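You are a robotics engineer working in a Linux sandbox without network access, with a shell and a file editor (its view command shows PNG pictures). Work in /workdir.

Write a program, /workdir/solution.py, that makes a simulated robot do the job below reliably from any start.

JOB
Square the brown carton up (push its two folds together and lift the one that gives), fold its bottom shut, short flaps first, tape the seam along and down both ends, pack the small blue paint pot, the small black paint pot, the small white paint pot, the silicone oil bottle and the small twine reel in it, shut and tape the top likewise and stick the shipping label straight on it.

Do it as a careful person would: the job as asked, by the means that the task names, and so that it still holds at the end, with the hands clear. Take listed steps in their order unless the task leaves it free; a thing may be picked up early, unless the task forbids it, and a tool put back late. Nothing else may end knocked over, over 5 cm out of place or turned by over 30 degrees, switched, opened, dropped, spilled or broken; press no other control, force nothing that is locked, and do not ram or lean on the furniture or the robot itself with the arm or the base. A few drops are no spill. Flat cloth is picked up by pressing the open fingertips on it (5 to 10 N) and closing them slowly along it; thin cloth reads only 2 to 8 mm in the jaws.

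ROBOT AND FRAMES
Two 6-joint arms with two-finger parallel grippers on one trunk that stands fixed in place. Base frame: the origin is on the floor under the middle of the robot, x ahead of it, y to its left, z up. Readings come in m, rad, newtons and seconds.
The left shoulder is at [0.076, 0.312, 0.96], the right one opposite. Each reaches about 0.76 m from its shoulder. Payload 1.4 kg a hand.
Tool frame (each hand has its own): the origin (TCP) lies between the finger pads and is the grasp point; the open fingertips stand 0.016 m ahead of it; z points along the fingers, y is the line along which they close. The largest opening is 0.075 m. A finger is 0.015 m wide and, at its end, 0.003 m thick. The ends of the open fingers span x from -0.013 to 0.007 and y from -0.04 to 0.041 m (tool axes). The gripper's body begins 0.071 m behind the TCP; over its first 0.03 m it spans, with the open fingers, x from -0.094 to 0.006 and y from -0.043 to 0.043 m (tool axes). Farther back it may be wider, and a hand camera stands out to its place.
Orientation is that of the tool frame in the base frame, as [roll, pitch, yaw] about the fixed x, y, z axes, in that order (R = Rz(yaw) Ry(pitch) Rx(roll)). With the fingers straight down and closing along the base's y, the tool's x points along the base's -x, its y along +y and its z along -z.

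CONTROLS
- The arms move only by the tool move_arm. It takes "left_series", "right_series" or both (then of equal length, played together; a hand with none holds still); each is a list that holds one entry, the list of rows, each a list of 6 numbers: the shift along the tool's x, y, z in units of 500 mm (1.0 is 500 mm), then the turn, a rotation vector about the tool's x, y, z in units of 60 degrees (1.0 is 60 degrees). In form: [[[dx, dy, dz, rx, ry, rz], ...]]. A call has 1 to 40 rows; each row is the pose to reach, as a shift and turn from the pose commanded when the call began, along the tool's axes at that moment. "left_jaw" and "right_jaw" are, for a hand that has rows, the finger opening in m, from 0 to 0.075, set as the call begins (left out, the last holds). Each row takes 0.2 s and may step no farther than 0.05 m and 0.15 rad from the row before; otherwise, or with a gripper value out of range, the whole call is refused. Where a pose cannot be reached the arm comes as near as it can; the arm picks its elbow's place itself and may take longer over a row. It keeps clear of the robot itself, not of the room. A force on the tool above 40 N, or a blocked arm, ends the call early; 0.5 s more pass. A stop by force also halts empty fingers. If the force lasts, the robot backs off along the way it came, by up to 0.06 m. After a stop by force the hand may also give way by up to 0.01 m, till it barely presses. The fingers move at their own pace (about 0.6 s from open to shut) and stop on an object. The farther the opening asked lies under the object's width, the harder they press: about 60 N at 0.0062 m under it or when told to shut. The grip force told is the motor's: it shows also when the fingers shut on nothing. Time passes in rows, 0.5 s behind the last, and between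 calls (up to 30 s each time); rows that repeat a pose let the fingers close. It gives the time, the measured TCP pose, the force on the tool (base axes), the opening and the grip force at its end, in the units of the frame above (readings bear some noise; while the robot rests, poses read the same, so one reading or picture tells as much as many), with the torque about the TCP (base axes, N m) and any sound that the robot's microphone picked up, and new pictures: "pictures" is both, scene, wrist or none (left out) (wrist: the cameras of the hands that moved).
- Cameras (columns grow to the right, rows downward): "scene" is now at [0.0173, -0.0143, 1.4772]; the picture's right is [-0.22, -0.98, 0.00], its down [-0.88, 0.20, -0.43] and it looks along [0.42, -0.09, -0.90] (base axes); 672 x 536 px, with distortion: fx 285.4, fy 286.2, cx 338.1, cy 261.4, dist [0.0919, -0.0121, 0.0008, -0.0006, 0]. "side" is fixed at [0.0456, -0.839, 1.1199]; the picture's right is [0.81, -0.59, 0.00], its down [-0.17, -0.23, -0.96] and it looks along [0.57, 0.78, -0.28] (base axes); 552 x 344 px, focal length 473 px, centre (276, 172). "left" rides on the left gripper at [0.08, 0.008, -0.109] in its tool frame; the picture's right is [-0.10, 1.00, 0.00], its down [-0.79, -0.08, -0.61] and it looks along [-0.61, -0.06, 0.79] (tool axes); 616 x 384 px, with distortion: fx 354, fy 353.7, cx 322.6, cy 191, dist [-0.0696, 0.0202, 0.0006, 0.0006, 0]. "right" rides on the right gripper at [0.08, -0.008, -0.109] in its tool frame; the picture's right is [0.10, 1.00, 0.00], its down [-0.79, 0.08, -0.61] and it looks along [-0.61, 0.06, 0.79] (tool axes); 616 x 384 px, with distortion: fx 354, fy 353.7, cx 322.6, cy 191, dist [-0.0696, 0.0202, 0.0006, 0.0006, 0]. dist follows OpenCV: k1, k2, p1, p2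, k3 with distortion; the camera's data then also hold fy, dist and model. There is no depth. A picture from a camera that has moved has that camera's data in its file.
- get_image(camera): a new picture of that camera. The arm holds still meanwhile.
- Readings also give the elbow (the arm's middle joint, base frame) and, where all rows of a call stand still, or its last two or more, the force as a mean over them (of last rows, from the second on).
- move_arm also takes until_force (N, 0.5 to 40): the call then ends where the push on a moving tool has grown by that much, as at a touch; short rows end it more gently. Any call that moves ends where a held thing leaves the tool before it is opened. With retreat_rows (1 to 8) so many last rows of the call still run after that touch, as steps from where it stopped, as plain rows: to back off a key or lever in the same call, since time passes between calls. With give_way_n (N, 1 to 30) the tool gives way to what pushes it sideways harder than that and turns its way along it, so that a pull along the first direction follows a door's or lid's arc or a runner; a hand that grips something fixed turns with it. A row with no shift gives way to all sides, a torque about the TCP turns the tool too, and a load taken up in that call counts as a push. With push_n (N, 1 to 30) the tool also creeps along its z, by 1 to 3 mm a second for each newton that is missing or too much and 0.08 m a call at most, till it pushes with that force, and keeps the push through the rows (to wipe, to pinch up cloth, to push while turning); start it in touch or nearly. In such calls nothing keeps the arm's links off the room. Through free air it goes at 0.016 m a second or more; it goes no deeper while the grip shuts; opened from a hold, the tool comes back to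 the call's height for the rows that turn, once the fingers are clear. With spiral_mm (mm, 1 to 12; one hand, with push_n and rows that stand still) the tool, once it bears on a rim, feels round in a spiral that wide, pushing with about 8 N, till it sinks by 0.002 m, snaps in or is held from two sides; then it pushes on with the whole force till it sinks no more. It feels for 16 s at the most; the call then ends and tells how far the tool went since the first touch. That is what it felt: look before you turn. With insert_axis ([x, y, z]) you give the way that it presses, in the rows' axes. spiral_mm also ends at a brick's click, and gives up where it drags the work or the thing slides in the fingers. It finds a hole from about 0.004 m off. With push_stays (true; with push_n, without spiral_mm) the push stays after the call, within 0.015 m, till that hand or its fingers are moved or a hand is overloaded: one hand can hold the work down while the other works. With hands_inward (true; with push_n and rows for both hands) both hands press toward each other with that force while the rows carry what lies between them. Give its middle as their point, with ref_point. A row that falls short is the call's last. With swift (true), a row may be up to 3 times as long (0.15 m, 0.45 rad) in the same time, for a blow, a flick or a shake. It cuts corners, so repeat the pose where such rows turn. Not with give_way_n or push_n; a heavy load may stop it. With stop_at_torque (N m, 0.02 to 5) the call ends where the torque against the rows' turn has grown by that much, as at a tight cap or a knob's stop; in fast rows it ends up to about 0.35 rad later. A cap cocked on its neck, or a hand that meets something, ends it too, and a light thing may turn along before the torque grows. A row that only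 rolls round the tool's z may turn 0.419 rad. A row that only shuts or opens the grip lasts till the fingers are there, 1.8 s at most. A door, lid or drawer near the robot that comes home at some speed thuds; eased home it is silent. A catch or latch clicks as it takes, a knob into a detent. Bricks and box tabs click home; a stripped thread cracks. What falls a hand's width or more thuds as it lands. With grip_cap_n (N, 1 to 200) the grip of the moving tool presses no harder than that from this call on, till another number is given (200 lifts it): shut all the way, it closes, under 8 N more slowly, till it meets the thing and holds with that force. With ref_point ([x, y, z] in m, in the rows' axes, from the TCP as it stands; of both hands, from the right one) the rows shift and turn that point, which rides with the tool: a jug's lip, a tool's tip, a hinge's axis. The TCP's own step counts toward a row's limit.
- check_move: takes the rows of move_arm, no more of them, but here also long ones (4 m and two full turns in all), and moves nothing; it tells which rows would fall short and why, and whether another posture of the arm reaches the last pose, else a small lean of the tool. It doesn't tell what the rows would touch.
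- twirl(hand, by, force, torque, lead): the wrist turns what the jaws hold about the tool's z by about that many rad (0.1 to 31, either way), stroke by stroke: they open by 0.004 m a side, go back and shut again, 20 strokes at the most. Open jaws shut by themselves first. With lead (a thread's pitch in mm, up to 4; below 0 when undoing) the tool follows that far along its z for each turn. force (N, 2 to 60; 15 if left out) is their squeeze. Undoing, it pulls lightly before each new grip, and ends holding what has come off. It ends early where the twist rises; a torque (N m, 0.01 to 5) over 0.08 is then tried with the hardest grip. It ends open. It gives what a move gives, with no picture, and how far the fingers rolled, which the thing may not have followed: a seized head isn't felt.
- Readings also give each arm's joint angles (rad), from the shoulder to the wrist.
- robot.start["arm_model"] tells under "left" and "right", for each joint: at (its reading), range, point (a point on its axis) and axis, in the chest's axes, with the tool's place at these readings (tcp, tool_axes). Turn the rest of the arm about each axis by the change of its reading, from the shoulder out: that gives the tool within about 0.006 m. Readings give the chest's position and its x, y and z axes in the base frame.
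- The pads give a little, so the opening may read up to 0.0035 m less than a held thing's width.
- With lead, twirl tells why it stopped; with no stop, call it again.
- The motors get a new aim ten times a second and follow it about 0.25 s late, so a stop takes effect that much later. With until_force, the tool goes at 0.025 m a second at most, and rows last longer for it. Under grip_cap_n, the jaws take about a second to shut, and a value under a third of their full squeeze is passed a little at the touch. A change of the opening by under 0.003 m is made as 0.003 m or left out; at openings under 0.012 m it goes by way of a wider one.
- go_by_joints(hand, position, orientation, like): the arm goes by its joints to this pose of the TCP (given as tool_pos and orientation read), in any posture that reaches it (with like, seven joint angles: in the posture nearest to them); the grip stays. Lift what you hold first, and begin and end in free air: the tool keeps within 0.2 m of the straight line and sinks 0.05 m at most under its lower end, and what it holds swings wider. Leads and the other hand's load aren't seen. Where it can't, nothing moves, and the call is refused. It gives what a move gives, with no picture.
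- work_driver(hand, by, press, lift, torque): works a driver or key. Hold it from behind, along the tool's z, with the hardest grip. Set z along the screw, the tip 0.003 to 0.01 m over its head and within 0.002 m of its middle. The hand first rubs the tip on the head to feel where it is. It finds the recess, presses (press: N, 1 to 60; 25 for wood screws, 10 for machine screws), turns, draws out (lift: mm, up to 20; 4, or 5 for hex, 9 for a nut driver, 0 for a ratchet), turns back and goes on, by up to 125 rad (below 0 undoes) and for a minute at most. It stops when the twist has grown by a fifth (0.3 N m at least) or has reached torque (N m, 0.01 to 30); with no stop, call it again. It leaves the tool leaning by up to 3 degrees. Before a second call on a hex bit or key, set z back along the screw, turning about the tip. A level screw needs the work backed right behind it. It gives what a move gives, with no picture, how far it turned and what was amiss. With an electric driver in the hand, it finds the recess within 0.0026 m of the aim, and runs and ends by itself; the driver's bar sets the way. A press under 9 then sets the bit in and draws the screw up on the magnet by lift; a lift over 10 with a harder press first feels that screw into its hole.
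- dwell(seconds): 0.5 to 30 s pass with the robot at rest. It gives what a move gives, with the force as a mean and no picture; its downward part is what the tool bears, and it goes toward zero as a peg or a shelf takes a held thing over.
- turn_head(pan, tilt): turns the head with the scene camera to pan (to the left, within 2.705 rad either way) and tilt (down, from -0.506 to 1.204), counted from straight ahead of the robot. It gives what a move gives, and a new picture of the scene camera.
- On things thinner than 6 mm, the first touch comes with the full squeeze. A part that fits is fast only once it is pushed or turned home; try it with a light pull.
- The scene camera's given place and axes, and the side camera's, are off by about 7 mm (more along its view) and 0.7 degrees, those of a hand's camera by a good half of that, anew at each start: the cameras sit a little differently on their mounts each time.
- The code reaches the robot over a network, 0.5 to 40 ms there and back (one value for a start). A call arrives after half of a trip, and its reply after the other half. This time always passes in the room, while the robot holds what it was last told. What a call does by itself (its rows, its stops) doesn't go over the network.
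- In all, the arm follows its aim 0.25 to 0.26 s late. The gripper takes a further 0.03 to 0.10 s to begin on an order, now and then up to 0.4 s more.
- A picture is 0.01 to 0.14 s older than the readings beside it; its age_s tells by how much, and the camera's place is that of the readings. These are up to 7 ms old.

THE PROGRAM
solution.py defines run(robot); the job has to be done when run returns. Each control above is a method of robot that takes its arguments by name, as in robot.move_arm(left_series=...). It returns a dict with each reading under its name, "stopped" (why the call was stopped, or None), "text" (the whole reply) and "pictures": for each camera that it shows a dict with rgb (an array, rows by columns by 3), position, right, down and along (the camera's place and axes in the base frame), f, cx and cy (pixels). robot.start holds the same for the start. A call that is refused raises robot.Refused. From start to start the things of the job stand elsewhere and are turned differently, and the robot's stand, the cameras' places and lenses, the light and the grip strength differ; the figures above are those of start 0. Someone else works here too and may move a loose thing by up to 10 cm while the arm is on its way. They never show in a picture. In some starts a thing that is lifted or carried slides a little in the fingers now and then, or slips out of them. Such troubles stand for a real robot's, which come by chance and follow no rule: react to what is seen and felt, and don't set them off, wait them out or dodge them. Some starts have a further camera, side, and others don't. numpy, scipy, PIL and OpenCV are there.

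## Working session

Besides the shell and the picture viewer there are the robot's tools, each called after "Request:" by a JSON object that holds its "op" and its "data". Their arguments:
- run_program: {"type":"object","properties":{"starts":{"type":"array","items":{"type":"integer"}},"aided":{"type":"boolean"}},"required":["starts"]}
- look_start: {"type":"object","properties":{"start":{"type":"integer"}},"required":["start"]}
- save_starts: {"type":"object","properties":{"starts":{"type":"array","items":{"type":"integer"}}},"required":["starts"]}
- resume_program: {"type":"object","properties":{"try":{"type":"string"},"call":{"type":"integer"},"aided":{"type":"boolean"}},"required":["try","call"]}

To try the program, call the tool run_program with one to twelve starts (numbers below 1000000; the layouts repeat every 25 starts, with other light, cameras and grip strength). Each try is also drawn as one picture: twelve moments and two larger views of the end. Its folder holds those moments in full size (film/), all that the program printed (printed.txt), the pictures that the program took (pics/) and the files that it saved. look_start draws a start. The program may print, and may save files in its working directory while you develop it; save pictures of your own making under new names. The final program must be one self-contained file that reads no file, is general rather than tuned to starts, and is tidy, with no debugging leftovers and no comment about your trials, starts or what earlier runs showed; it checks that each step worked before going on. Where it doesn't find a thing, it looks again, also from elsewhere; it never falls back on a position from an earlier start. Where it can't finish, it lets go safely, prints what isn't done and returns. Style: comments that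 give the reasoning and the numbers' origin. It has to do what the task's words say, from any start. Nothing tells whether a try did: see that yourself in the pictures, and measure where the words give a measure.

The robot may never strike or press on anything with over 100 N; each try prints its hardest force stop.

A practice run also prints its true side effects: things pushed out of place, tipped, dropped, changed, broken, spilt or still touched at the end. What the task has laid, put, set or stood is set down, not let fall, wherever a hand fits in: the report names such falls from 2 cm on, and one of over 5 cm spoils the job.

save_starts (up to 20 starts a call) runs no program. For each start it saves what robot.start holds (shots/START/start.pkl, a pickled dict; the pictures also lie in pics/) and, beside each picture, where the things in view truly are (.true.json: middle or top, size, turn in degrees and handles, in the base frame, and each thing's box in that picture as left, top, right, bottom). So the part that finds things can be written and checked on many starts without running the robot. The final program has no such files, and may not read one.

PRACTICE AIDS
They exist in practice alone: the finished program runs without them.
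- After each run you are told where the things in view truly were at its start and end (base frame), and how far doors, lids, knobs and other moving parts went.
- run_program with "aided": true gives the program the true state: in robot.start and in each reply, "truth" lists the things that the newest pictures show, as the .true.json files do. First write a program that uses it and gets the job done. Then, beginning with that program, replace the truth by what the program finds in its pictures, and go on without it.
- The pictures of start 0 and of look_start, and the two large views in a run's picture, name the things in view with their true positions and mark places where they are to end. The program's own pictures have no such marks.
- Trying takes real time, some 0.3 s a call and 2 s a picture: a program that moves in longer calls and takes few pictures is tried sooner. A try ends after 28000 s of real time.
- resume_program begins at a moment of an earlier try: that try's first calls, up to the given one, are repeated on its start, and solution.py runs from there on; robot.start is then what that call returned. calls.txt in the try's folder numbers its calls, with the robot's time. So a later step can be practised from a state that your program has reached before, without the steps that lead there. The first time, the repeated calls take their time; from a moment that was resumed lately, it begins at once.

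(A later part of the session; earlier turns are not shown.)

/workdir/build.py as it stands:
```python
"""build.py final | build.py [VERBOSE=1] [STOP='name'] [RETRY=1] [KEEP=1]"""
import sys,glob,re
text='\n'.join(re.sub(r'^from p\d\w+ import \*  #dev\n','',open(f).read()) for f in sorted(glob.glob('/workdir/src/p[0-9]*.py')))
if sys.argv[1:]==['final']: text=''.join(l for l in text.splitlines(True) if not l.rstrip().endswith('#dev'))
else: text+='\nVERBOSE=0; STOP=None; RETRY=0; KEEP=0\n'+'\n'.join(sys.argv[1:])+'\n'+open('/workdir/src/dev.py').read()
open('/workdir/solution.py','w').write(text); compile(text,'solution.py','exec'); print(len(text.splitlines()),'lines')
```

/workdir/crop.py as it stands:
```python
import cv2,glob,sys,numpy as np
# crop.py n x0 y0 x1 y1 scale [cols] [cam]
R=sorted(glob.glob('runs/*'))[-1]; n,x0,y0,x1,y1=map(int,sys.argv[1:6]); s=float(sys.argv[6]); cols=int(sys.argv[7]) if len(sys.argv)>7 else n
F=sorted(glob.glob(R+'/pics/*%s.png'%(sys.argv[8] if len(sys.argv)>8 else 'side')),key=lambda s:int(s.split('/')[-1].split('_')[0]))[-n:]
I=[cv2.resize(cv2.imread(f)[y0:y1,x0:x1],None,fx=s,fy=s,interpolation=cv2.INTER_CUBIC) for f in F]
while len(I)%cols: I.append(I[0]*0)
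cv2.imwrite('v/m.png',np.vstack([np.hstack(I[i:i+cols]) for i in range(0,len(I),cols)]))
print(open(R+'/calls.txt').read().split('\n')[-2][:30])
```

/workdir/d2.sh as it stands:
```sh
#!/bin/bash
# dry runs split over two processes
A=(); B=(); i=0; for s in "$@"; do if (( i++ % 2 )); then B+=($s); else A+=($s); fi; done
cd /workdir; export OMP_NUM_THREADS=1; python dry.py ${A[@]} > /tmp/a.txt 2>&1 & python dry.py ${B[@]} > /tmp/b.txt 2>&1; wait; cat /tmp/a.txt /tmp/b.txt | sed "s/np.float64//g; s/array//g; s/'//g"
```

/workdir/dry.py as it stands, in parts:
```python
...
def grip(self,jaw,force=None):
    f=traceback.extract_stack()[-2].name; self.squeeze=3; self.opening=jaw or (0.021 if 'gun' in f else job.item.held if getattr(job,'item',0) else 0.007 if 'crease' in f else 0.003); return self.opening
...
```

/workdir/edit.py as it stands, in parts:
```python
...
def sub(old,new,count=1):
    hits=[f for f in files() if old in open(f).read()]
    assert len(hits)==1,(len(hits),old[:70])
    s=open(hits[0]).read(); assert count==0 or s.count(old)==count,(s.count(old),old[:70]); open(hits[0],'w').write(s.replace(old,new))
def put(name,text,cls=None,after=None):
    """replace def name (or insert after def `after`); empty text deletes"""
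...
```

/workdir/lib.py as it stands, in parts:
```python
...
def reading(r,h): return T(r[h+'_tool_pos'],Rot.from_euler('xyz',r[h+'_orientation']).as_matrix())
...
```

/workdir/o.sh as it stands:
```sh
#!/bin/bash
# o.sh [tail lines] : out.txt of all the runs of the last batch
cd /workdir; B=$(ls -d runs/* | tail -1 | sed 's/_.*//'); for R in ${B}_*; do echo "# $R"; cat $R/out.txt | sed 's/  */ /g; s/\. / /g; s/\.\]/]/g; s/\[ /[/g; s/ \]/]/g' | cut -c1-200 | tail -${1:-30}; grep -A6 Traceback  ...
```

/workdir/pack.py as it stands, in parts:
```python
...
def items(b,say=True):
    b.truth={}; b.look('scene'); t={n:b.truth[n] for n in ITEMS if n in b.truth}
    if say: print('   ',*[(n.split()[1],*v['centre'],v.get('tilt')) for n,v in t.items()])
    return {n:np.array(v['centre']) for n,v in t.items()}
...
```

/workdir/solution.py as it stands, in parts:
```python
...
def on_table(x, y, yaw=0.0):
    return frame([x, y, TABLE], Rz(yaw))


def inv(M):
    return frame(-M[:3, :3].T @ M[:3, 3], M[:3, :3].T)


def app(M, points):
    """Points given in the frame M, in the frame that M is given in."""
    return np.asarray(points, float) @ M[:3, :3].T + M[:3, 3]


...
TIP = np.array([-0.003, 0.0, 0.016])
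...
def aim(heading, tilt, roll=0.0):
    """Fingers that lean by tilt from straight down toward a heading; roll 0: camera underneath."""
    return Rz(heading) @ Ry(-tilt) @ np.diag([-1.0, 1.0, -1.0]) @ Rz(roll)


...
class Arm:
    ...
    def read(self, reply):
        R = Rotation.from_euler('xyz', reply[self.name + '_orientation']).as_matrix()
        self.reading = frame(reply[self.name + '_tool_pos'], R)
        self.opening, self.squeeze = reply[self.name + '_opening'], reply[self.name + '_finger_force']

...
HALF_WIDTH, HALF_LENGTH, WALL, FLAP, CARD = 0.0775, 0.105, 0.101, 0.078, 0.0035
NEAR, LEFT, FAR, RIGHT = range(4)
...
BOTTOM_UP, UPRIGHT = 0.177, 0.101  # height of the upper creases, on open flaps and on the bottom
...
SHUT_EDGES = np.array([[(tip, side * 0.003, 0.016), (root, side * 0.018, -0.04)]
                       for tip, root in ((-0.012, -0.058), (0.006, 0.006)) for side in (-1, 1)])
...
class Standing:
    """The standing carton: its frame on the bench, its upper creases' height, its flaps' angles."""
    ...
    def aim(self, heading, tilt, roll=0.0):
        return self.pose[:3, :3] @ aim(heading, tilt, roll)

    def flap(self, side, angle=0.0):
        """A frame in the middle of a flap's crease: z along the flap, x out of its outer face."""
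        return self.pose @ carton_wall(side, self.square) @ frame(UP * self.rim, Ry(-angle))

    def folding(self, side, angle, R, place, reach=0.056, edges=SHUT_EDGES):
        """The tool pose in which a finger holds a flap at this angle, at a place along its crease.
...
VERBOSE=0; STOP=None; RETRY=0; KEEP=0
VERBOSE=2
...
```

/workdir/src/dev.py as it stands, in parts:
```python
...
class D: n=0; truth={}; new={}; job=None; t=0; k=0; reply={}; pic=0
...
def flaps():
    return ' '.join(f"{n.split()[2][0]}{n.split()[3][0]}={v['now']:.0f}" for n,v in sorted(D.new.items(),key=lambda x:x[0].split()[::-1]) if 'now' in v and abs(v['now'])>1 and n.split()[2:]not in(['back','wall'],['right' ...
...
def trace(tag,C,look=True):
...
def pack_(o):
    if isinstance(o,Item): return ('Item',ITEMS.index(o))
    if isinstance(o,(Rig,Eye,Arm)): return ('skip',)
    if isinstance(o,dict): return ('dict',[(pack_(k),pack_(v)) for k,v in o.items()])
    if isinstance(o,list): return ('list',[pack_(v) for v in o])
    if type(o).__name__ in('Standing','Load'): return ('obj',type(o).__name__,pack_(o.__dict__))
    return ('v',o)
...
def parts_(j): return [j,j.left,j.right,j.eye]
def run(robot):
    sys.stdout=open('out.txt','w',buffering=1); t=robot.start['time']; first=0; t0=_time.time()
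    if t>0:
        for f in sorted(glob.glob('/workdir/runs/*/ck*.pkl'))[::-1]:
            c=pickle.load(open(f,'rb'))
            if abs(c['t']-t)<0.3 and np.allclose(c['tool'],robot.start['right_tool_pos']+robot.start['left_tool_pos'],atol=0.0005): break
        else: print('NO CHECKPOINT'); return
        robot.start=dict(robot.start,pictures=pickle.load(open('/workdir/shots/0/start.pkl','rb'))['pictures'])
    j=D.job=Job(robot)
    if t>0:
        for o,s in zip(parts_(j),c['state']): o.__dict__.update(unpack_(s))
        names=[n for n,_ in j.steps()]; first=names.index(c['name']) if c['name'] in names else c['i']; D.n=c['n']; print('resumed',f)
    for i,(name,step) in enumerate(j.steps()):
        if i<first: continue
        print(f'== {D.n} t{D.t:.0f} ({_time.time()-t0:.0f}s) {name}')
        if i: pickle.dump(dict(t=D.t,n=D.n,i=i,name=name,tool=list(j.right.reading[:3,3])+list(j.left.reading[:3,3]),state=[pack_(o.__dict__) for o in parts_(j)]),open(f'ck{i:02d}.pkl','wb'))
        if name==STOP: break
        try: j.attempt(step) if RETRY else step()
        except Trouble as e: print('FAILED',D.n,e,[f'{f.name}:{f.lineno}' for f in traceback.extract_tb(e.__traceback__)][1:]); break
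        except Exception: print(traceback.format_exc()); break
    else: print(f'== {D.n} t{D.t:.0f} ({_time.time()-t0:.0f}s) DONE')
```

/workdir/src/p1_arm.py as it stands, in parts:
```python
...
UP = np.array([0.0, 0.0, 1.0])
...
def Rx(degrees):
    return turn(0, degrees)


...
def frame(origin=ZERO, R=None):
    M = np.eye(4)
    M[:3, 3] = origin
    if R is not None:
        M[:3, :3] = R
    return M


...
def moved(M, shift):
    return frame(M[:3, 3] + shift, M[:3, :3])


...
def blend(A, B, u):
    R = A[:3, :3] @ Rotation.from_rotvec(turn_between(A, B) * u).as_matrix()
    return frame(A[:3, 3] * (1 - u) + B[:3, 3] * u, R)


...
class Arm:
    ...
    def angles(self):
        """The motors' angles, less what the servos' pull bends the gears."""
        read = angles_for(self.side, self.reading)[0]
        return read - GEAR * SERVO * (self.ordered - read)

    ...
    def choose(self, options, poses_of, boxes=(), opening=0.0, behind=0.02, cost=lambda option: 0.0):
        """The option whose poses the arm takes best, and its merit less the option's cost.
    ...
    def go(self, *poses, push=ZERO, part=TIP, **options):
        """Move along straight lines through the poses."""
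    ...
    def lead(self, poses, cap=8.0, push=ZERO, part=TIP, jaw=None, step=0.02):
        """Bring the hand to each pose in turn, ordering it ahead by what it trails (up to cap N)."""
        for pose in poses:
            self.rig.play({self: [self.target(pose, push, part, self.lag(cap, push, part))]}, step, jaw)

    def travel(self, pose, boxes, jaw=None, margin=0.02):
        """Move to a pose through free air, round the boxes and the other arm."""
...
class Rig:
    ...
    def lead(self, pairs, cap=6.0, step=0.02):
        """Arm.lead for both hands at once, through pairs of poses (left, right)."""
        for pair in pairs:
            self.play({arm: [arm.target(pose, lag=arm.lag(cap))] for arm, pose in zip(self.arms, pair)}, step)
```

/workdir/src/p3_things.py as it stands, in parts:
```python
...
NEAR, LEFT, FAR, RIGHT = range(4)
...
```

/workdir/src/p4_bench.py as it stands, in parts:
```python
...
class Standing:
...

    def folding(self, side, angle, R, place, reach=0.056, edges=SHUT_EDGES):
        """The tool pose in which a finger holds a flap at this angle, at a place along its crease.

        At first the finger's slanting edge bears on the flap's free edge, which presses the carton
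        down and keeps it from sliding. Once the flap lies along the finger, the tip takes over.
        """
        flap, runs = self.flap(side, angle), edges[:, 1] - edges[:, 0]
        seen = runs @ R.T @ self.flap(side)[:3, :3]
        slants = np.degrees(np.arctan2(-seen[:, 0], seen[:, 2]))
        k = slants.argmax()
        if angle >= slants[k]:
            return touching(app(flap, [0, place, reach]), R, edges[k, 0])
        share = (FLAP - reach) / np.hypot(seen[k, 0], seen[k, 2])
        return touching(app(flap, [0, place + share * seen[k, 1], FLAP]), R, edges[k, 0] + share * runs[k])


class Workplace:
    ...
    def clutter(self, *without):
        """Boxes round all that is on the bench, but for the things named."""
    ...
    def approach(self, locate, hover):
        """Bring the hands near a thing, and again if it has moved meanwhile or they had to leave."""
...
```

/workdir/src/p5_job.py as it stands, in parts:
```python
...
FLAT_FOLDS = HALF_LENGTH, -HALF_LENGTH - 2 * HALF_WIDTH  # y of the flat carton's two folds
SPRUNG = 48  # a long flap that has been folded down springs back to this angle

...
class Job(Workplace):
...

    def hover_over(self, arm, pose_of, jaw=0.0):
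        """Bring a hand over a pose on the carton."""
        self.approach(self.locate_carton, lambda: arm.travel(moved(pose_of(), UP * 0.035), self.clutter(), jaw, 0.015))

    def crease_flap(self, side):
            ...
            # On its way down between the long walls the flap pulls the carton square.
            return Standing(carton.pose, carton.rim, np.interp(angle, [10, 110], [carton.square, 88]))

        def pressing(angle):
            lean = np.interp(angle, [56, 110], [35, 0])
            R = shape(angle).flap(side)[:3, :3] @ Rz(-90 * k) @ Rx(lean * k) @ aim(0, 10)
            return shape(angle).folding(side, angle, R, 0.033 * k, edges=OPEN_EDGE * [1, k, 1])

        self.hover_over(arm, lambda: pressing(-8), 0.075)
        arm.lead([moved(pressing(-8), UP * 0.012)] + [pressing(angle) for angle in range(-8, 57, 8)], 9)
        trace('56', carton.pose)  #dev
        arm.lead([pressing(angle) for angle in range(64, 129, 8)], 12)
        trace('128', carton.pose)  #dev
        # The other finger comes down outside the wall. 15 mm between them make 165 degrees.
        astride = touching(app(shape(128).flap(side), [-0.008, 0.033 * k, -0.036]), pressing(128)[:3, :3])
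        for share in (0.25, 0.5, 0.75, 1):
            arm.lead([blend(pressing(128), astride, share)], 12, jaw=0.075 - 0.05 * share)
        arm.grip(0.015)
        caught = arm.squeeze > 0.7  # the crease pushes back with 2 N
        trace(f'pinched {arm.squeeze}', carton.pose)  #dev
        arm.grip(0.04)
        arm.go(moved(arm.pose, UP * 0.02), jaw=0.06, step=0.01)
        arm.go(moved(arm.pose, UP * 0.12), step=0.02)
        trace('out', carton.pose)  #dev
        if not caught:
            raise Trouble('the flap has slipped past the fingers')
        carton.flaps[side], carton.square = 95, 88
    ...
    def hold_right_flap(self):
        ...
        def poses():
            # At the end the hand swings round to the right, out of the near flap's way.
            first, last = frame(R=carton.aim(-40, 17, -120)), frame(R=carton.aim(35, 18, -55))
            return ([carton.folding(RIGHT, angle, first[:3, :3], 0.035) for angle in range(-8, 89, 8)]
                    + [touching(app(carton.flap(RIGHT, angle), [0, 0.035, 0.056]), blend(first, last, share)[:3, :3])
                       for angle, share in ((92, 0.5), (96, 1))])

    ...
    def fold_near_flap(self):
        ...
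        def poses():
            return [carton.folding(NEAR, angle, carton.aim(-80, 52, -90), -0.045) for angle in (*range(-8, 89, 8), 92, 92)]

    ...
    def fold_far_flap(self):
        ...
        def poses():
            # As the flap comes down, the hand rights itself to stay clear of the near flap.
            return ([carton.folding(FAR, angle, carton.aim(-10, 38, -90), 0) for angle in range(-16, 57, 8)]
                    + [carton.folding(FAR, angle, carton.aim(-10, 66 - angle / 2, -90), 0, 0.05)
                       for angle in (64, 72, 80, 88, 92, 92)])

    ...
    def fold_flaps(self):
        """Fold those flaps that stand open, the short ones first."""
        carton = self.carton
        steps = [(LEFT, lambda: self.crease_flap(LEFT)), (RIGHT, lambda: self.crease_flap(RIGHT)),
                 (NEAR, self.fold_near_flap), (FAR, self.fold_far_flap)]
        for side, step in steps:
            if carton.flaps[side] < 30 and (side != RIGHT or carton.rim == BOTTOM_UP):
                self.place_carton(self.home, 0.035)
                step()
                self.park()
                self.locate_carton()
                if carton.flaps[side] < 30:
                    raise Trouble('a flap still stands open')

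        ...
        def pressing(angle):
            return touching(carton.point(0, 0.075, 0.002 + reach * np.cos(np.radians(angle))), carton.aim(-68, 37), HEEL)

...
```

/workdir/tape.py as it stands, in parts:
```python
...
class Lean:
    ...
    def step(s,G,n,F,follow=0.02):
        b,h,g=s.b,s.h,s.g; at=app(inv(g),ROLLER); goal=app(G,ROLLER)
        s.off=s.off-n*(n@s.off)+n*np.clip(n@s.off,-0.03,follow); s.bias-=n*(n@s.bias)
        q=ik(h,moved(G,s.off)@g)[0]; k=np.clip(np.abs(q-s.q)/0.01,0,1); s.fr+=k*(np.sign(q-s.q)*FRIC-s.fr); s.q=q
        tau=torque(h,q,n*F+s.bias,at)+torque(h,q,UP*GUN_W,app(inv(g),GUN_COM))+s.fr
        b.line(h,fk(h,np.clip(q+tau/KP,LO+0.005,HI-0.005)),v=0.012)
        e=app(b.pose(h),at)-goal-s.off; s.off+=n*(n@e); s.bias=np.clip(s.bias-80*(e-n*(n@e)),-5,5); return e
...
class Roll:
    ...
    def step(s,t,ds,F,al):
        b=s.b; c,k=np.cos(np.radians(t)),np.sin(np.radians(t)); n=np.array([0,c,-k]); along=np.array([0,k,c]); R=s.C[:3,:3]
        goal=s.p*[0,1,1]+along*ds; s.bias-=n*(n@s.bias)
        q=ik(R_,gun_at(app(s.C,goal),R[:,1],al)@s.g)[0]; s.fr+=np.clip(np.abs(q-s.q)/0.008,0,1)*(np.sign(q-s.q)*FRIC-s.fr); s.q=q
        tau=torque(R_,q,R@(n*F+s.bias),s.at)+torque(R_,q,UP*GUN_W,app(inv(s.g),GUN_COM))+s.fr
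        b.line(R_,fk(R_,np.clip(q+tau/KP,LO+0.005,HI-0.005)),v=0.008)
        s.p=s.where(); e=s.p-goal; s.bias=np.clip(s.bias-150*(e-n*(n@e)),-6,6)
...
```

Request:
{"op": "resume_program", "data": {"try": "076_start0", "call": 136, "aided": true}}

```text
start 0: the program ran to its end; ended at 400 s after 143 calls; force stops 0; side effects: pk carton back bottom is still touched; picture: runs/079_start0/film.png
truly, at the start (base frame, m): brown carton middle [0.503, -0.131, 0.742], turned -96.0 degrees; small blue paint pot middle [0.487, 0.254, 0.776], turned -89.0 degrees; brown carton inside top [0.459, -0.126, 0.821], turned -96.0 degrees; small black paint pot middle [0.499, 0.177, 0.776], turned -81.0 degrees; small white paint pot middle [0.512, 0.1, 0.776], turned -73.0 degrees; silicone oil bottle middle [0.413, 0.209, 0.783], turned -81.0 degrees; small twine reel middle [0.428, 0.12, 0.772], turned 99.0 degrees; shipping label middle [0.621, 0.033, 0.815], turned -87.0 degrees; brown carton left bottom flap middle [0.42, -0.095, 0.748], turned to 0.0 degrees (shut 90.0, open 0.0); brown carton front bottom flap middle [0.414, -0.122, 0.742], turned to 0.0 degrees (shut 90.0, open 0.0); brown carton back bottom flap middle [0.397, -0.276, 0.751], turned to 0.0 degrees (shut 90.0, open 0.0); brown carton left wall middle [0.506, -0.104, 0.748], turned to 2.0 degrees (shut 90.0, open 0.0); brown carton right bottom flap middle [0.398, -0.303, 0.744], turned to -0.0 degrees (shut 90.0, open 0.0); brown carton back wall middle [0.487, -0.285, 0.751], turned to 178.0 degrees (shut 90.0, open 0.0); brown carton right wall middle [0.484, -0.313, 0.744], turned to 2.0 degrees (shut 90.0, open 0.0); brown carton left top flap middle [0.592, -0.113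, 0.748], turned to 0.0 degrees (shut 90.0, open 0.0)
truly, at the end (base frame, m): brown carton middle [0.324, -0.245, 0.865], turned -85.0 degrees; small blue paint pot middle [0.487, 0.254, 0.776], turned -89.0 degrees; brown carton inside top [0.402, -0.238, 0.911], turned -85.0 degrees; small black paint pot middle [0.499, 0.177, 0.776], turned -81.0 degrees; small white paint pot middle [0.512, 0.1, 0.776], turned -73.0 degrees; silicone oil bottle middle [0.413, 0.209, 0.783], turned -81.0 degrees; small twine reel middle [0.428, 0.12, 0.772], turned 99.0 degrees; shipping label middle [0.621, 0.033, 0.815], turned -87.0 degrees; brown carton back bottom flap middle [0.486, -0.237, 0.959], turned to -8.8 degrees (shut 90.0, open 0.0); brown carton back wall middle [0.482, -0.237, 0.869], turned to 92.5 degrees (shut 90.0, open 0.0); brown carton left bottom flap middle [0.394, -0.174, 0.913], turned to 90.9 degrees (shut 90.0, open 0.0); brown carton right bottom flap middle [0.41, -0.308, 0.913], turned to 91.7 degrees (shut 90.0, open 0.0); brown carton front bottom flap middle [0.337, -0.244, 0.952], turned to 23.7 degrees (shut 90.0, open 0.0); brown carton left wall middle [0.394, -0.135, 0.866], turned to 87.5 degrees (shut 90.0, open 0.0); brown carton right wall middle [0.413, -0.348, 0.867], turned to 87.5 degrees (shut 90.0, open 0.0); brown carton back top flap middle [0.488, -0.237, 0.779], turned to -4.7 degrees (shut 90.0, open 0.0)
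truly, parts that move: brown carton left bottom flap turns from 90 (shut) to 0 (open) degrees: 0 at the start, 0 to 164.2 on the way, 90.9 at the end; brown carton front bottom flap turns from 90 (shut) to 0 (open) degrees: 0 at the start, -9 to 26.5 on the way, 23.7 at the end; brown carton back bottom flap turns from 90 (shut) to 0 (open) degrees: 0 at the start, -8.8 to 0 on the way, -8.8 at the end; brown carton left wall turns from 90 (shut) to 0 (open) degrees: 2 at the start, 2 to 88.7 on the way, 87.5 at the end; brown carton right bottom flap turns from 90 (shut) to 0 (open) degrees: -0 at the start, -0 to 165.7 on the way, 91.7 at the end; brown carton back wall turns from 90 (shut) to 0 (open) degrees: 178 at the start, 91.3 to 178 on the way, 92.5 at the end; brown carton right wall turns from 90 (shut) to 0 (open) degrees: 2 at the start, 2 to 88.7 on the way, 87.5 at the end; brown carton left top flap turns from 90 (shut) to 0 (open) degrees: 0 at the start, 0 to 0.1 on the way, 0.1 at the end
```

```bash
cd /workdir && ./o.sh 70
```

```text
# runs/079_start0
resumed /workdir/runs/076_start0/ck04.pkl
== 136 t0 (0s) fold the bottom flaps
 137 see carton [0.474 -0.194] 2 [72 0 0 -8 -2] 0.97 0.91 1.0 e 
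 138 see carton [0.474 -0.194] 2 [72 0 0 -9 -2] 0.97 0.91 1.0 e 
 140 see carton [0.473 -0.194] 2 [72 0 0 -9 -2] 1.00 0.72 1.5 e [-5 14] bb=-7 lw=70
 151 56 r [-30 100 234] o74 F[1 2 10] bb=-7 fb=-6 lb=49 lw=82 c[0.396 -0.207 0.869] t90
 161 128 r [-27 101 142] o75 F[1 -1 3] bb=-7 fb=-1 lb=135 bt=2 lw=86 c[0.393 -0.209 0.869] t90
 STOP stopped in row 1 (right hand): the held thing left the tool; the commanded pose is now the
 168 pinched 2.7 r [-37 102 137] o16 F[1 1 -0] bb=-7 fb=-1 lb=164 lw=86 c[0.387 -0.202 0.869] t90
 172 out r [-42 98 258] o60 F[0 -0 -0] bb=-7 fb=-1 lb=124 lw=87 c[0.385 -0.193 0.869] t90
 174 see carton [0.46 -0.185] 0 [88 -0 95 -10 -3] 1.00 0.93 0.9 e fb=-1
 175 see carton [0.46 -0.185] -1 [88 -1 95 -10 -3] 1.00 0.93 0.9 e fb=-1
 176 see carton [0.46 -0.185] -1 [88 -2 95 -10 -3] 1.00 0.93 0.9 e fb=-1
 179 see carton [0.46 -0.185] -1 [88 -2 95 -10 -3] 1.00 0.92 0.8 e [-4 13] bb=-7 fb=-1 lb=124 lw=87
 183 wrung l [28 116 153] o0 F[2 5 0] r [12 -111 157] o0 F[-1 -6 -1] bb=-7 lb=104 lw=87 c[0.392 -0.227 0.872] t90
 187 see carton [0.468 -0.219] 0 [89 -2 95 -9 -4] 0.99 0.93 0.8 e fb=-1
 188 see carton [0.468 -0.219] 0 [89 -3 95 -9 -4] 0.99 0.93 0.8 e fb=-1
 190 see carton [0.468 -0.219] 0 [89 -2 95 -9 -4] 0.99 0.93 0.7 e [-4 13] bb=-7 fb=-1 lb=104
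 201 56 r [-34 -94 231] o75 F[1 -2 5] bb=-7 fb=-1 lb=104 rb=57 c[0.392 -0.224 0.869] t90
 211 128 r [-30 -97 139] o75 F[-1 1 3] bb=-7 fb=-1 lb=92 rb=138 c[0.395 -0.218 0.871] t90
 STOP stopped in row 1 (right hand): the held thing left the tool; the commanded pose is now the
 218 pinched 2.9 r [-39 -101 137] o14 F[1 -0 0] bb=-7 fb=-1 lb=92 rb=166 c[0.386 -0.228 0.869] t90
 222 out r [-43 -100 272] o60 F[-1 -0 -1] bb=-7 fb=-1 lb=91 rb=94 lw=88 c[0.38 -0.248 0.869] t90
 224 see carton [0.456 -0.234] 4 [89 -1 95 -11 95] 1.00 0.93 0.8 e fb=-1 rb=94
 225 see carton [0.456 -0.234] 4 [89 -1 95 -11 95] 1.00 0.93 0.8 e fb=-1 rb=94
 226 see carton [0.456 -0.234] 4 [89 -1 95 -11 95] 1.00 0.94 0.8 e fb=-1 rb=94
 228 see carton [0.456 -0.234] 4 [89 -1 95 -10 95] 1.00 0.49 1.0 e [-3 13] bb=-7 fb=-1 lb=91 rb=94 lw=88
 240 half l [-35 56 174] o0 F[0 0 2] bb=-7 fb=26 rb=92 lw=89 c[0.434 -0.246 0.869] t90
 246 down l [-31 43 179] o0 F[-1 -0 -0] bb=-7 fb=24 rb=92 lw=88 c[0.444 -0.251 0.869] t90
 249 UNSURE carton [0.455 -0.234] 4 [88 48 95 -10 95] 0.03 0.53 7.9 e fb=24 rb=92
 249 see carton [0.518 -0.254] -10 [90 47 95 -10 95] 0.90 0.89 0.9 e fb=24 rb=92
 250 see carton [0.517 -0.254] -10 [90 47 95 -10 95] 0.90 0.89 0.9 e fb=24 rb=92
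 251 see carton [0.518 -0.254] -10 [89 46 95 -9 95] 0.90 0.89 0.9 e fb=24 rb=92
 254 see carton [0.517 -0.254] -10 [89 46 95 -10 95] 0.89 0.87 0.8 e [-4 14] bb=-7 fb=24 lb=91 rb=92 lw=88
 258 wrung l [8 111 149] o0 F[1 4 2] r [22 -117 151] o0 F[1 -6 -1] bb=-7 fb=24 lb=91 rb=92 lw=88 c[0.387 -0.241 0.87] t90
 262 see carton [0.462 -0.223] 6 [88 46 95 -11 95] 0.93 0.89 0.8 e fb=24 rb=92
 263 see carton [0.462 -0.223] 6 [88 45 95 -11 95] 0.93 0.89 0.8 e fb=24 rb=92
 265 see carton [0.461 -0.223] 6 [88 45 95 -11 95] 0.99 0.82 0.8 e [-5 14] bb=-7 fb=24 lb=91 rb=92 lw=88
 278 half r [63 6 249] o0 F[2 1 18] bb=-5 fb=24 lb=91 rb=92 bt=-5 lw=88 c[0.331 -0.246 0.869] t90
 STOP stopped in row 2 (right hand): the arm was blocked (hand on something outside); the comman
FAILED 279 a move was stopped in row 2 (right hand): the arm was blocked (hand on something outside); the commanded pose is now the measured one ['fold_flaps:1632', 'fold_far_flap:1622', 'fold:1571', 
```

```bash
cd /workdir && cat fold.py | cut -c1-220; cat > /tmp/t.py <<'EOF'
import sys,pickle,numpy as np
S={'__name__':'sol'}; exec(compile(open('/workdir/solution.py').read(),'solution.py','exec'),S); globals().update({k:v for k,v in S.items() if k[0]!='_'})
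c=Standing(on_table(0.456,-0.234,0),BOTTOM_UP,89)
for side,R,pl in ((NEAR,c.aim(-80,52,-90),-0.045),(FAR,c.aim(-10,38,-90),0)):
    runs=SHUT_EDGES[:,1]-SHUT_EDGES[:,0]; seen=runs@R.T@c.flap(side)[:3,:3]; print(np.degrees(np.arctan2(-seen[:,0],seen[:,2])).round(),seen)
    for a in range(-8,93,16): print(a,(app(inv(c.pose)@c.folding(side,a,R,pl),TIP)*1000).round(),(app(inv(c.pose)@c.flap(side,a),[0,0,FLAP])*1000).round())
EOF
python /tmp/t.py; python3 crop.py 4 130 20 450 330 0.8 4
```

```text
from lib import *
from plan import *
L,R_='left','right'
FL=0.078
def on(C,H,side,a,R,at,r,s=0,gap=0.002): return T(app(hinge(C,H,side,a),[gap,s,r]),R)@T(-np.array(at))
def press_edge(C,H,side,a,R,toe,along,d=0.018,s=0):
    """the finger's side bears on the flap's edge d from the toe, till the flap lies along it and the toe takes over"""
    toe=np.array(toe); Hn=hinge(C,H,side,a); v=Hn[:3,:3].T@R@unit(along)*d
    if v[0]<0: return on(C,H,side,a,R,toe+unit(along)*d,FL,s,0)
    v0=hinge(C,H,side,0)[:3,:3].T@R@unit(along)*d
    return on(C,H,side,a,R,toe,FL-np.hypot(v0[0],v0[2]),s-v0[1],0)
def clear(b,h,Ms,o,obst,tag=''):
    Q=np.array([ik(h,M)[0] for M in Ms]); D=dense(o); D=D[D[:,2]<-0.008]
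    c=np.array([distance(app(M,D),obst).min() for M in Ms])
    g=other(h); A,ra=body(g,ik(g,b.pose(g))[0],b.r[g+'_opening']); B,rb=body(h,Q,o)
    k=min((cdist(A[0],x)-ra[:,None]-rb).min() for x in B)
    print(f'   {tag}: joints {min(ik(h,M)[1] for M in Ms):.2f} card {c.min()*1000:.0f}@{c.argmin()} other {k*1000:.0f}'); return Ms
def crease_poses(C,H,side,fwd,x,lean0=35,r=0.056):
    k=SIDES[side][0][1]; toe=np.array([-0.003,-k*0.0405,0.016]); along=np.array([0,-k*0.34,-1])
    R=lambda lean:C[:3,:3]@Rx(k*lean)@aim(0,fwd)
    s=-k*x
    A=[press_edge(C,H,side,a,R(lean0),toe,along,FL-r,s) for a in range(0,57,8)]
    B=[on(C,H,side,a,R(np.interp(a,[56,110],[lean0,0])),toe,r,s,0) for a in range(64,129,8)]
    return A+B,[T(app(C,[x,k*(HL-0.003),H-0.036]),R(0))@T([0.003,0,-0.016])]
def crease(b,h,H,end,side,fwd=10,x=-0.02,goal=None):
    C=ctruth(b,end); A,B=crease_poses(C,H,side,fwd,x); longs=plates(C,H,dict(near=0,far=0))[-4:]
    travel(b,h,moved(A[0],UP*0.04),[stand_box(C,H+FL)],jaw=0.075,margin=0.015)
    clear(b,h,A,0.075,longs,side); clear(b,h,B,0.01,longs,side)
    servo(b,h,[moved(A[0],UP*0.012)]+A[:8],cap=9); ctruth(b,end); b.look('side')
    servo(b,h,A[8:],cap=12); ctruth(b,end); b.look('side')
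    for u in (0.25,0.5,0.75,1): servo(b,h,[blend(A[-1],B[0],u)],cap=12,jaw=0.075-0.068*u); ctruth(b,end)
    if goal is not None:
        b.grip(h,0.0,grip_cap_n=15); C=ctruth(b,end); g=inv(C)@b.pose(h); servo(b,h,[blend(C,goal,u)@g for u in (0.3,0.6,1,1)],cap=6); ctruth(b,end); b.grip(h,0.0,grip_cap_n=200)
    b.show(h); b.look('side')
    b.line(h,b.pose(h),jaw=0.03,hold=1)
    M=b.pose(h); b.line(h,moved(M,UP*0.02),jaw=0.06,v=0.01); b.line(h,moved(M,UP*0.14),v=0.02); ctruth(b,end); b.look('side')
TIPS=np.array([[x,y,0.016] for x in (-0.012,0.006) for y in (-0.003,0.003)])
BASE=np.array([[x,y,-0.04] for x in (-0.058,0.006) for y in (-0.018,0.018)])
def profile(C,H,side,R):
    """seen along the hinge: the finger's edge that faces the flap (toe, direction, angle from upright)"""
    N=hinge(C,H,side,0)[:3,:3].T@R; E=(BASE-TIPS)@N.T; ang=np.degrees(np.arctan2(-E[:,0],E[:,2])); i=ang.argmax()
    return TIPS[i],(BASE-TIPS)[i]/np.hypot(E[i,0],E[i,2]),ang[i]
def long_poses(C,H,side,R,s,top=104,r=0.056):
    toe,e,ang=profile(C,H,side,R); d=FL-r; out=[]
    for a in list(range(0,top,8))+[top]:
        if a<ang: out.append(on(C,H,side,a,R,toe+e*d,FL,s+(hinge(C,H,side,0)[:3,:3].T@R@e*d)[1],0))
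        else: out.append(on(C,H,side,a,R,toe,r,s,0))
    return out
def long_search(h,C,H,side,ang,n=4):
    res=[]; obst=plates(C,H,ang)[1:]; obst=[o for o in plates(C,H,ang)]
    for hd,t,r in itertools.product(range(-150,151,15),range(10,81,10),range(-120,121,30)):
        R=aim(hd,t,r); a=profile(C,H,side,R)[2]
        if not 50<a<75: continue
        Ms=long_poses(C,H,side,R,0); m=min(ik(h,M)[1] for M in (moved(Ms[0],UP*0.03),Ms[-1]))
        if m<0.1: continue
        c=min(distance(app(M,DENSE[DENSE[:,2]<-0.02]),obst).min() for M in Ms[::3]+Ms[-1:])
        res.append((min(m,0.3)+20*min(c,0.02)-abs(a-62)/100,hd,t,r,round(a),round(m,2),round(c*1000)))
    res.sort(key=lambda x:-x[0]); return [tuple(float(v) for v in x[1:]) for x in res[:n]]
def fold_long(b,h,H,end,side,R,s=0,top=104):
    C=ctruth(b,end); A=long_poses(C,H,side,C[:3,:3]@R,s,top)
    travel(b,h,moved(A[0],UP*0.035),[stand_box(C,H+FL)],jaw=0,margin=0.015)
    clear(b,h,A,0,plates(C,H,{}),side)
    servo(b,h,[moved(A[0],UP*0.012)]+A[:8],cap=10); ctruth(b,end); b.look('side')
    servo(b,h,A[8:]+A[-1:],cap=18); ctruth(b,end); b.look('side')
    b.line(h,A[-1],A[8],moved(A[5],UP*0.06),v=0.02)
def hold_poses(C,H,y,R): return [(T(app(C,[0,y,H+0.002+0.054*np.cos(np.radians(a))]),C[:3,:3]@R)@T(-HEEL),2*(HW-0.054*np.sin(np.radians(a)))-0.003) for a in (45,55,65,75,85,91)]
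def capture(b,H,end,y=0.05,R=aim(-90,45)):
    C=ctruth(b,end); P=hold_poses(C,H,y,R)
    travel(b,L,moved(P[0][0],UP*0.05),[stand_box(C,H+0.06)],jaw=0.075,margin=0.015)
    clear(b,L,[p[0] for p in P],0.06,plates(C,H,{}),'hold'); servo(b,L,[moved(P[0][0],UP*0.02)]); b.look('left')
    for M,o in P: servo(b,L,[M],cap=14,jaw=min(o,0.075))
    ctruth(b,end); b.look('side'); b.show(L)
def hold_right(b,H,end):
    C=ctruth(b,end); R0=C[:3,:3]@aim(-40,17,-120); R1=C[:3,:3]@aim(35,18,-55)
    A=long_poses(C,H,'right',R0,0.035,88); A+=[on(C,H,'right',a,blend(T(R=R0),T(R=R1),u)[:3,:3],[0,0,0.016],0.056,0.035,0) for a,u in ((92,0.5),(96,1))]
    travel(b,R_,moved(A[0],UP*0.03),[stand_box(C,H+FL)],jaw=0,margin=0.015)
    clear(b,R_,A,0,plates(C,H,dict(near=0,far=0))[-4:],'hold right')
    servo(b,R_,[moved(A[0],UP*0.012)]+A[:8],cap=9); ctruth(b,end); b.look('side')
    servo(b,R_,A[8:],cap=12); ctruth(b,end); b.look('side')

def fold_far(b,H,end):
    C=ctruth(b,end); R0=C[:3,:3]@aim(-10,38,-90); R1=C[:3,:3]@aim(-10,20,-90)
    A=long_poses(C,H,'far',R0,0,56); toe=profile(C,H,'far',R0)[0]; A+=[on(C,H,'far',a,blend(T(R=R0),T(R=R1),(a-56)/36)[:3,:3],toe,0.05,0,0) for a in (65,74,83,92,92)]
    travel(b,R_,moved(A[0],UP*0.035),[stand_box(C,H+FL)],jaw=0,margin=0.015)
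    servo(b,R_,[moved(A[0],UP*0.012)]+A[:8],cap=10); ctruth(b,end)
    servo(b,R_,A[8:],cap=18); ctruth(b,end); b.look('side')
    b.line(R_,A[-1],A[8],moved(A[5],UP*0.06),v=0.02)
[ 40.  58.  -7. -22.] [[-0.039 -0.042  0.046]
 [-0.036 -0.061  0.023]
 [ 0.006 -0.034  0.046]
 [ 0.009 -0.053  0.023]]
-8 [-116.   43.  245.] [-88.   1. 254.]
8 [-94.  43. 245.] [-67.   1. 254.]
24 [-73.  43. 239.] [-46.   1. 248.]
40 [-55.  43. 227.] [-27.   1. 237.]
56 [-40.  43. 211.] [-13.   1. 221.]
72 [-33.  43. 197.] [ -3.   1. 201.]
88 [-30.  43. 181.] [  0.   1. 180.]
[15. 47. 23. 53.] [[-0.014  0.049  0.053]
 [-0.038  0.053  0.035]
 [-0.022  0.004  0.053]
 [-0.046  0.008  0.035]]
-8 [110.   7. 243.] [ 88.  -1. 254.]
8 [ 88.   7. 243.] [ 67.  -1. 254.]
24 [ 67.   7. 237.] [ 46.  -1. 248.]
40 [ 49.   7. 225.] [ 27.  -1. 237.]
56 [ 35.   7. 210.] [ 13.  -1. 221.]
72 [ 28.   7. 196.] [  3.  -1. 201.]
88 [ 25.   7. 181.] [ -0.  -1. 180.]
279 399.7 s move_arm
```

View /workdir/v/m.png

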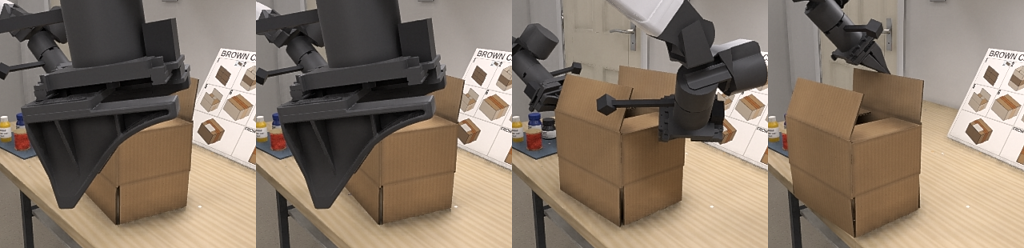

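```bash
cd /workdir && python3 crop.py 1 130 0 450 300 1.8 1
```

```text
279 399.7 s move_arm
```

View /workdir/v/m.png

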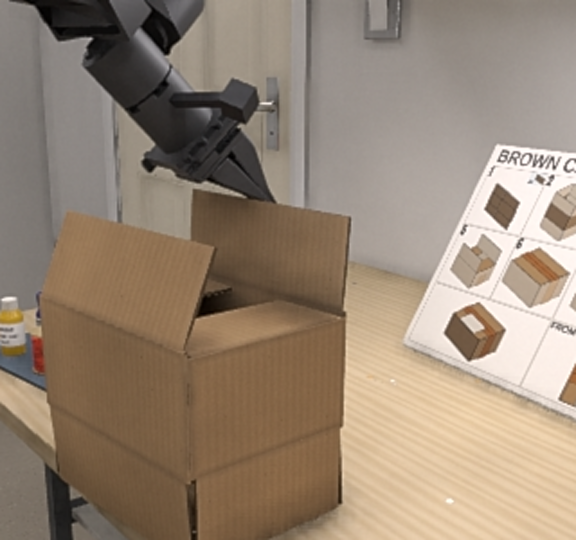

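```bash
cd /workdir && cat > /tmp/e.py <<'EOF'
from edit import *
put('start_flap','''
    def start_flap(self, side):
        """Pinch an upright flap with slanting fingers, which bends it in by their slant.

        A mere push would slide the empty carton. Once the flap leans, it can be pressed down.
        """
        arm, carton = self.left if side == NEAR else self.right, self.carton

        def poses(way):
            slant, roll, place = way
            R = carton.flap(side, 45)[:3, :3] @ Rx(slant) @ aim(0, 0, roll)
            astride, bent = (frame(app(carton.flap(side, angle), [0, place, FLAP - 0.015]), R)
                             for angle in (carton.flaps[side] + 14, 45))
            return [moved(astride, UP * 0.055), astride, bent, bent @ frame(-0.05 * UP)]

        plates = carton.plates(carton.pose, carton.square, *carton.flaps)
        way = arm.choose(itertools.product(range(-70, 71, 10), (-90, 90), np.arange(-3, 4) * 0.02 * (1 - side % 2 / 2)),
                         poses, plates[:3 * side + 1] + plates[3 * side + 2:], 0.06,
                         cost=lambda way: abs(way[0]) / 1000 + abs(way[2]) / 2)[0]
        if VERBOSE: print('   way', side, way, np.round(arm.chosen, 3))  #dev
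        self.approach(self.locate_carton, lambda: arm.travel(poses(way)[0], self.clutter(), 0.07, 0.015))
        over, astride, bent, out = poses(way)
        arm.lead([blend(over, astride, 0.5), astride], 4)
        trace('astride', carton.pose)  #dev
        for share, jaw in ((0.4, 0.04), (0.8, 0.02), (1, 0.005)):
            arm.lead([blend(astride, bent, share)], 4, jaw=jaw)
        trace(f'bent {arm.squeeze}', carton.pose)  #dev
        arm.grip(0.04)
        arm.go(out, moved(out, UP * 0.04), step=0.02)
        carton.flaps[side] = STARTED
''',cls='Job',after='hover_over')
sub("SPRUNG = 48  # a long flap that has been folded down springs back to this angle","STARTED, SPRUNG = 27, 48  # a flap that has been bent to 45 or 90 degrees springs back to these")
sub('''        self.hover_over(arm, lambda: pressing(-8), 0.075)
        arm.lead([moved(pressing(-8), UP * 0.012)] + [pressing(angle) for angle in range(-8, 57, 8)], 9)''',
'''        angles = carton.way_down(side, 56)
        self.hover_over(arm, lambda: pressing(angles[0]), 0.075)
        arm.lead([moved(pressing(angles[0]), UP * 0.012), *map(pressing, angles)], 9)''')
sub("for angle in range(-8, 89, 8)]\n                    + [touching","for angle in carton.way_down(RIGHT, 88)]\n                    + [touching")
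sub("for angle in (*range(-8, 89, 8), 92, 92)]","for angle in (*carton.way_down(NEAR, 88), 92, 92)]")
sub("for angle in range(-16, 57, 8)]","for angle in carton.way_down(FAR, 56)]")
sub('''    def folding(self,''','''    def way_down(self, side, last):
        """Angles 8 degrees apart for a finger that folds a flap, from well outside of it."""
        return range(last, int(self.flaps[side]) - 16, -8)[::-1]

    def folding(self,''')
sub('''                self.place_carton(self.home, 0.035)
                step()
''','''                self.place_carton(self.home, 0.035)
                if carton.flaps[side] < 15 and carton.rim == BOTTOM_UP:
                    self.start_flap(side)
                step()
''')
sub("arm.grip(0.015)\n","arm.grip(0.013)\n")
sub("15 mm between them make 165 degrees","13 mm between them make 167 degrees")
sub("if carton.flaps[side] < 30 and (side","if carton.flaps[side] < 36 and (side")
s=open('src/dev.py').read()
s=s.replace("def run(robot):",'''def save_ck(j):
    pickle.dump(dict(t=D.t,n=D.n,i=D.i,name=D.name,tool=list(j.right.reading[:3,3])+list(j.left.reading[:3,3]),state=[pack_(o.__dict__) for o in parts_(j)]),open(f'ck{D.n:04d}.pkl','wb'))
_place=Job.place_carton
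def place_carton(self,*a):
    if getattr(D,'name',0): save_ck(self); print('   ck',D.n)
    return _place(self,*a)
Job.place_carton=place_carton
def run(robot):''')
a=s.index("        if i: pickle.dump"); b=s.index("\n",a)
s=s[:a]+"        D.i,D.name=i,name\n        if i: save_ck(j)"+s[b:]
s=s.replace("D.n=c['n'];","D.n=c['n']; D.t=t;")
open('src/dev.py','w').write(s)
EOF
python /tmp/e.py; python build.py VERBOSE=2 "STOP='turn the carton round for the rest of the bottom seam'"; ./d2.sh 0 19 | cut -c1-600 | grep -v "heard\|flip\|tilt"
```

```text
1939 lines
# 0   rest [ 0.28 -0.75] 0 flat [ 0.46 -0.18] 0 ((-75, 42, -90), ([1.039, 0.023])) ((62, 45, 90), ([0.439, 0.046])) home [ 0.46  -0.225]
   way 1 (-10, 90, (0.01)) [0.591 0.014]
   way 3 (20, -90, (-0.02)) [0.319 0.016]
   way 0 (70, -90, (0.0)) [0.306 0.003]
   way 2 (0, 90, (0.0)) [0.488 0.001]
    {hover:1755 lean: -29, wring:1761 lean: -25, wring:1770 lean: -19}
# 19   rest [ 0.22 -0.77] 0 flat [ 0.49  -0.285] 0 ((-45, 42, 90), ([0.586, 0.018])) ((44, 38, 90), ([0.153, 0.015])) home [ 0.46  -0.293]
   way 1 (-10, 90, (0.01)) [0.384 0.014]
   way 3 (10, -90, (-0.03)) [0.243 0.015]
   way 0 (70, -90, (-0.06)) [0.35  0.005]
   way 2 (0, -90, (0.0)) [0.529 0.001]
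    {push_folds:1470 room: 1, <lambda>:1536 lean: -16, hold_flaps:1687 lean: -14, hold_flaps:1689 lean: -12, hover:1755 lean: -28, wring:1761 lean: -24, wring:1770 lean: -18, hover:1756 carton: 7, wring:1761 room: 5, hover:1817 room: 0, turn_over:1820 room: 0, turn_over:1825 room: -17}
```

Request:
{"op": "resume_program", "data": {"try": "076_start0", "call": 136, "aided": true}}

```text
start 0: the program ran to its end; ended at 389 s after 133 calls; force stops 0; side effects: pk blue on the floor; pk black on the floor; pk oil on the floor; pk carton back is still touched; pk carton front bottom is still touched; picture: runs/080_start0/film.png
truly, at the start (base frame, m): brown carton middle [0.503, -0.131, 0.742], turned -96.0 degrees; small blue paint pot middle [0.487, 0.254, 0.776], turned -89.0 degrees; brown carton inside top [0.459, -0.126, 0.821], turned -96.0 degrees; small black paint pot middle [0.499, 0.177, 0.776], turned -81.0 degrees; small white paint pot middle [0.512, 0.1, 0.776], turned -73.0 degrees; silicone oil bottle middle [0.413, 0.209, 0.783], turned -81.0 degrees; small twine reel middle [0.428, 0.12, 0.772], turned 99.0 degrees; shipping label middle [0.621, 0.033, 0.815], turned -87.0 degrees; brown carton left bottom flap middle [0.42, -0.095, 0.748], turned to 0.0 degrees (shut 90.0, open 0.0); brown carton front bottom flap middle [0.414, -0.122, 0.742], turned to 0.0 degrees (shut 90.0, open 0.0); brown carton back bottom flap middle [0.397, -0.276, 0.751], turned to 0.0 degrees (shut 90.0, open 0.0); brown carton left wall middle [0.506, -0.104, 0.748], turned to 2.0 degrees (shut 90.0, open 0.0); brown carton right bottom flap middle [0.398, -0.303, 0.744], turned to -0.0 degrees (shut 90.0, open 0.0); brown carton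 back wall middle [0.487, -0.285, 0.751], turned to 178.0 degrees (shut 90.0, open 0.0); brown carton right wall middle [0.484, -0.313, 0.744], turned to 2.0 degrees (shut 90.0, open 0.0); brown carton left top flap middle [0.592, -0.113, 0.748], turned to 0.0 degrees (shut 90.0, open 0.0)
truly, at the end (base frame, m): brown carton middle [0.275, 0.534, 0.92], turned 49.0 degrees; small blue paint pot middle [0.334, 0.797, 0.022], turned 17.0 degrees; small black paint pot middle [0.13, 0.381, 0.022], turned -102.0 degrees; small white paint pot middle [0.552, 0.274, 0.77], turned -138.0 degrees; silicone oil bottle middle [0.297, 0.168, 0.016], turned -91.0 degrees; small twine reel middle [0.392, 0.168, 0.772], turned -176.0 degrees; shipping label middle [0.621, 0.033, 0.815], turned -87.0 degrees; brown carton front top flap middle [0.343, 0.475, 0.919], turned to 0.3 degrees (shut 90.0, open 0.0); brown carton right bottom flap middle [0.229, 0.55, 0.814], turned to 93.2 degrees (shut 90.0, open 0.0); brown carton right wall middle [0.28, 0.54, 0.784], turned to 87.5 degrees (shut 90.0, open 0.0); brown carton back bottom flap middle [0.127, 0.5, 0.811], turned to -7.0 degrees (shut 90.0, open 0.0); brown carton back wall middle [0.197, 0.444, 0.814], turned to 92.5 degrees (shut 90.0, open 0.0); brown carton right top flap middle [0.345, 0.483, 0.785], turned to 1.2 degrees (shut 90.0, open 0.0); brown carton back top flap middle [0.265, 0.385, 0.815], turned to 0.8 degrees (shut 90.0, open 0.0); red tape gun middle [0.365, -0.741, 0.769], turned -1.0 degrees
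truly, parts that move: brown carton left bottom flap turns from 90 (shut) to 0 (open) degrees: 0 at the start, 0 to 166 on the way, 88.5 at the end; brown carton front bottom flap turns from 90 (shut) to 0 (open) degrees: 0 at the start, -81.8 to 40.4 on the way, -81.8 at the end; brown carton back bottom flap turns from 90 (shut) to 0 (open) degrees: 0 at the start, -7.2 to 0 on the way, -7 at the end; brown carton left wall turns from 90 (shut) to 0 (open) degrees: 2 at the start, 2 to 91.2 on the way, 87.5 at the end; brown carton right bottom flap turns from 90 (shut) to 0 (open) degrees: -0 at the start, -0 to 170.1 on the way, 93.2 at the end; brown carton back wall turns from 90 (shut) to 0 (open) degrees: 178 at the start, 88.8 to 178 on the way, 92.5 at the end; brown carton right wall turns from 90 (shut) to 0 (open) degrees: 2 at the start, 2 to 91.2 on the way, 87.5 at the end; brown carton left top flap turns from 90 (shut) to 0 (open) degrees: 0 at the start, 0 to 0.1 on the way, 0.1 at the end
```

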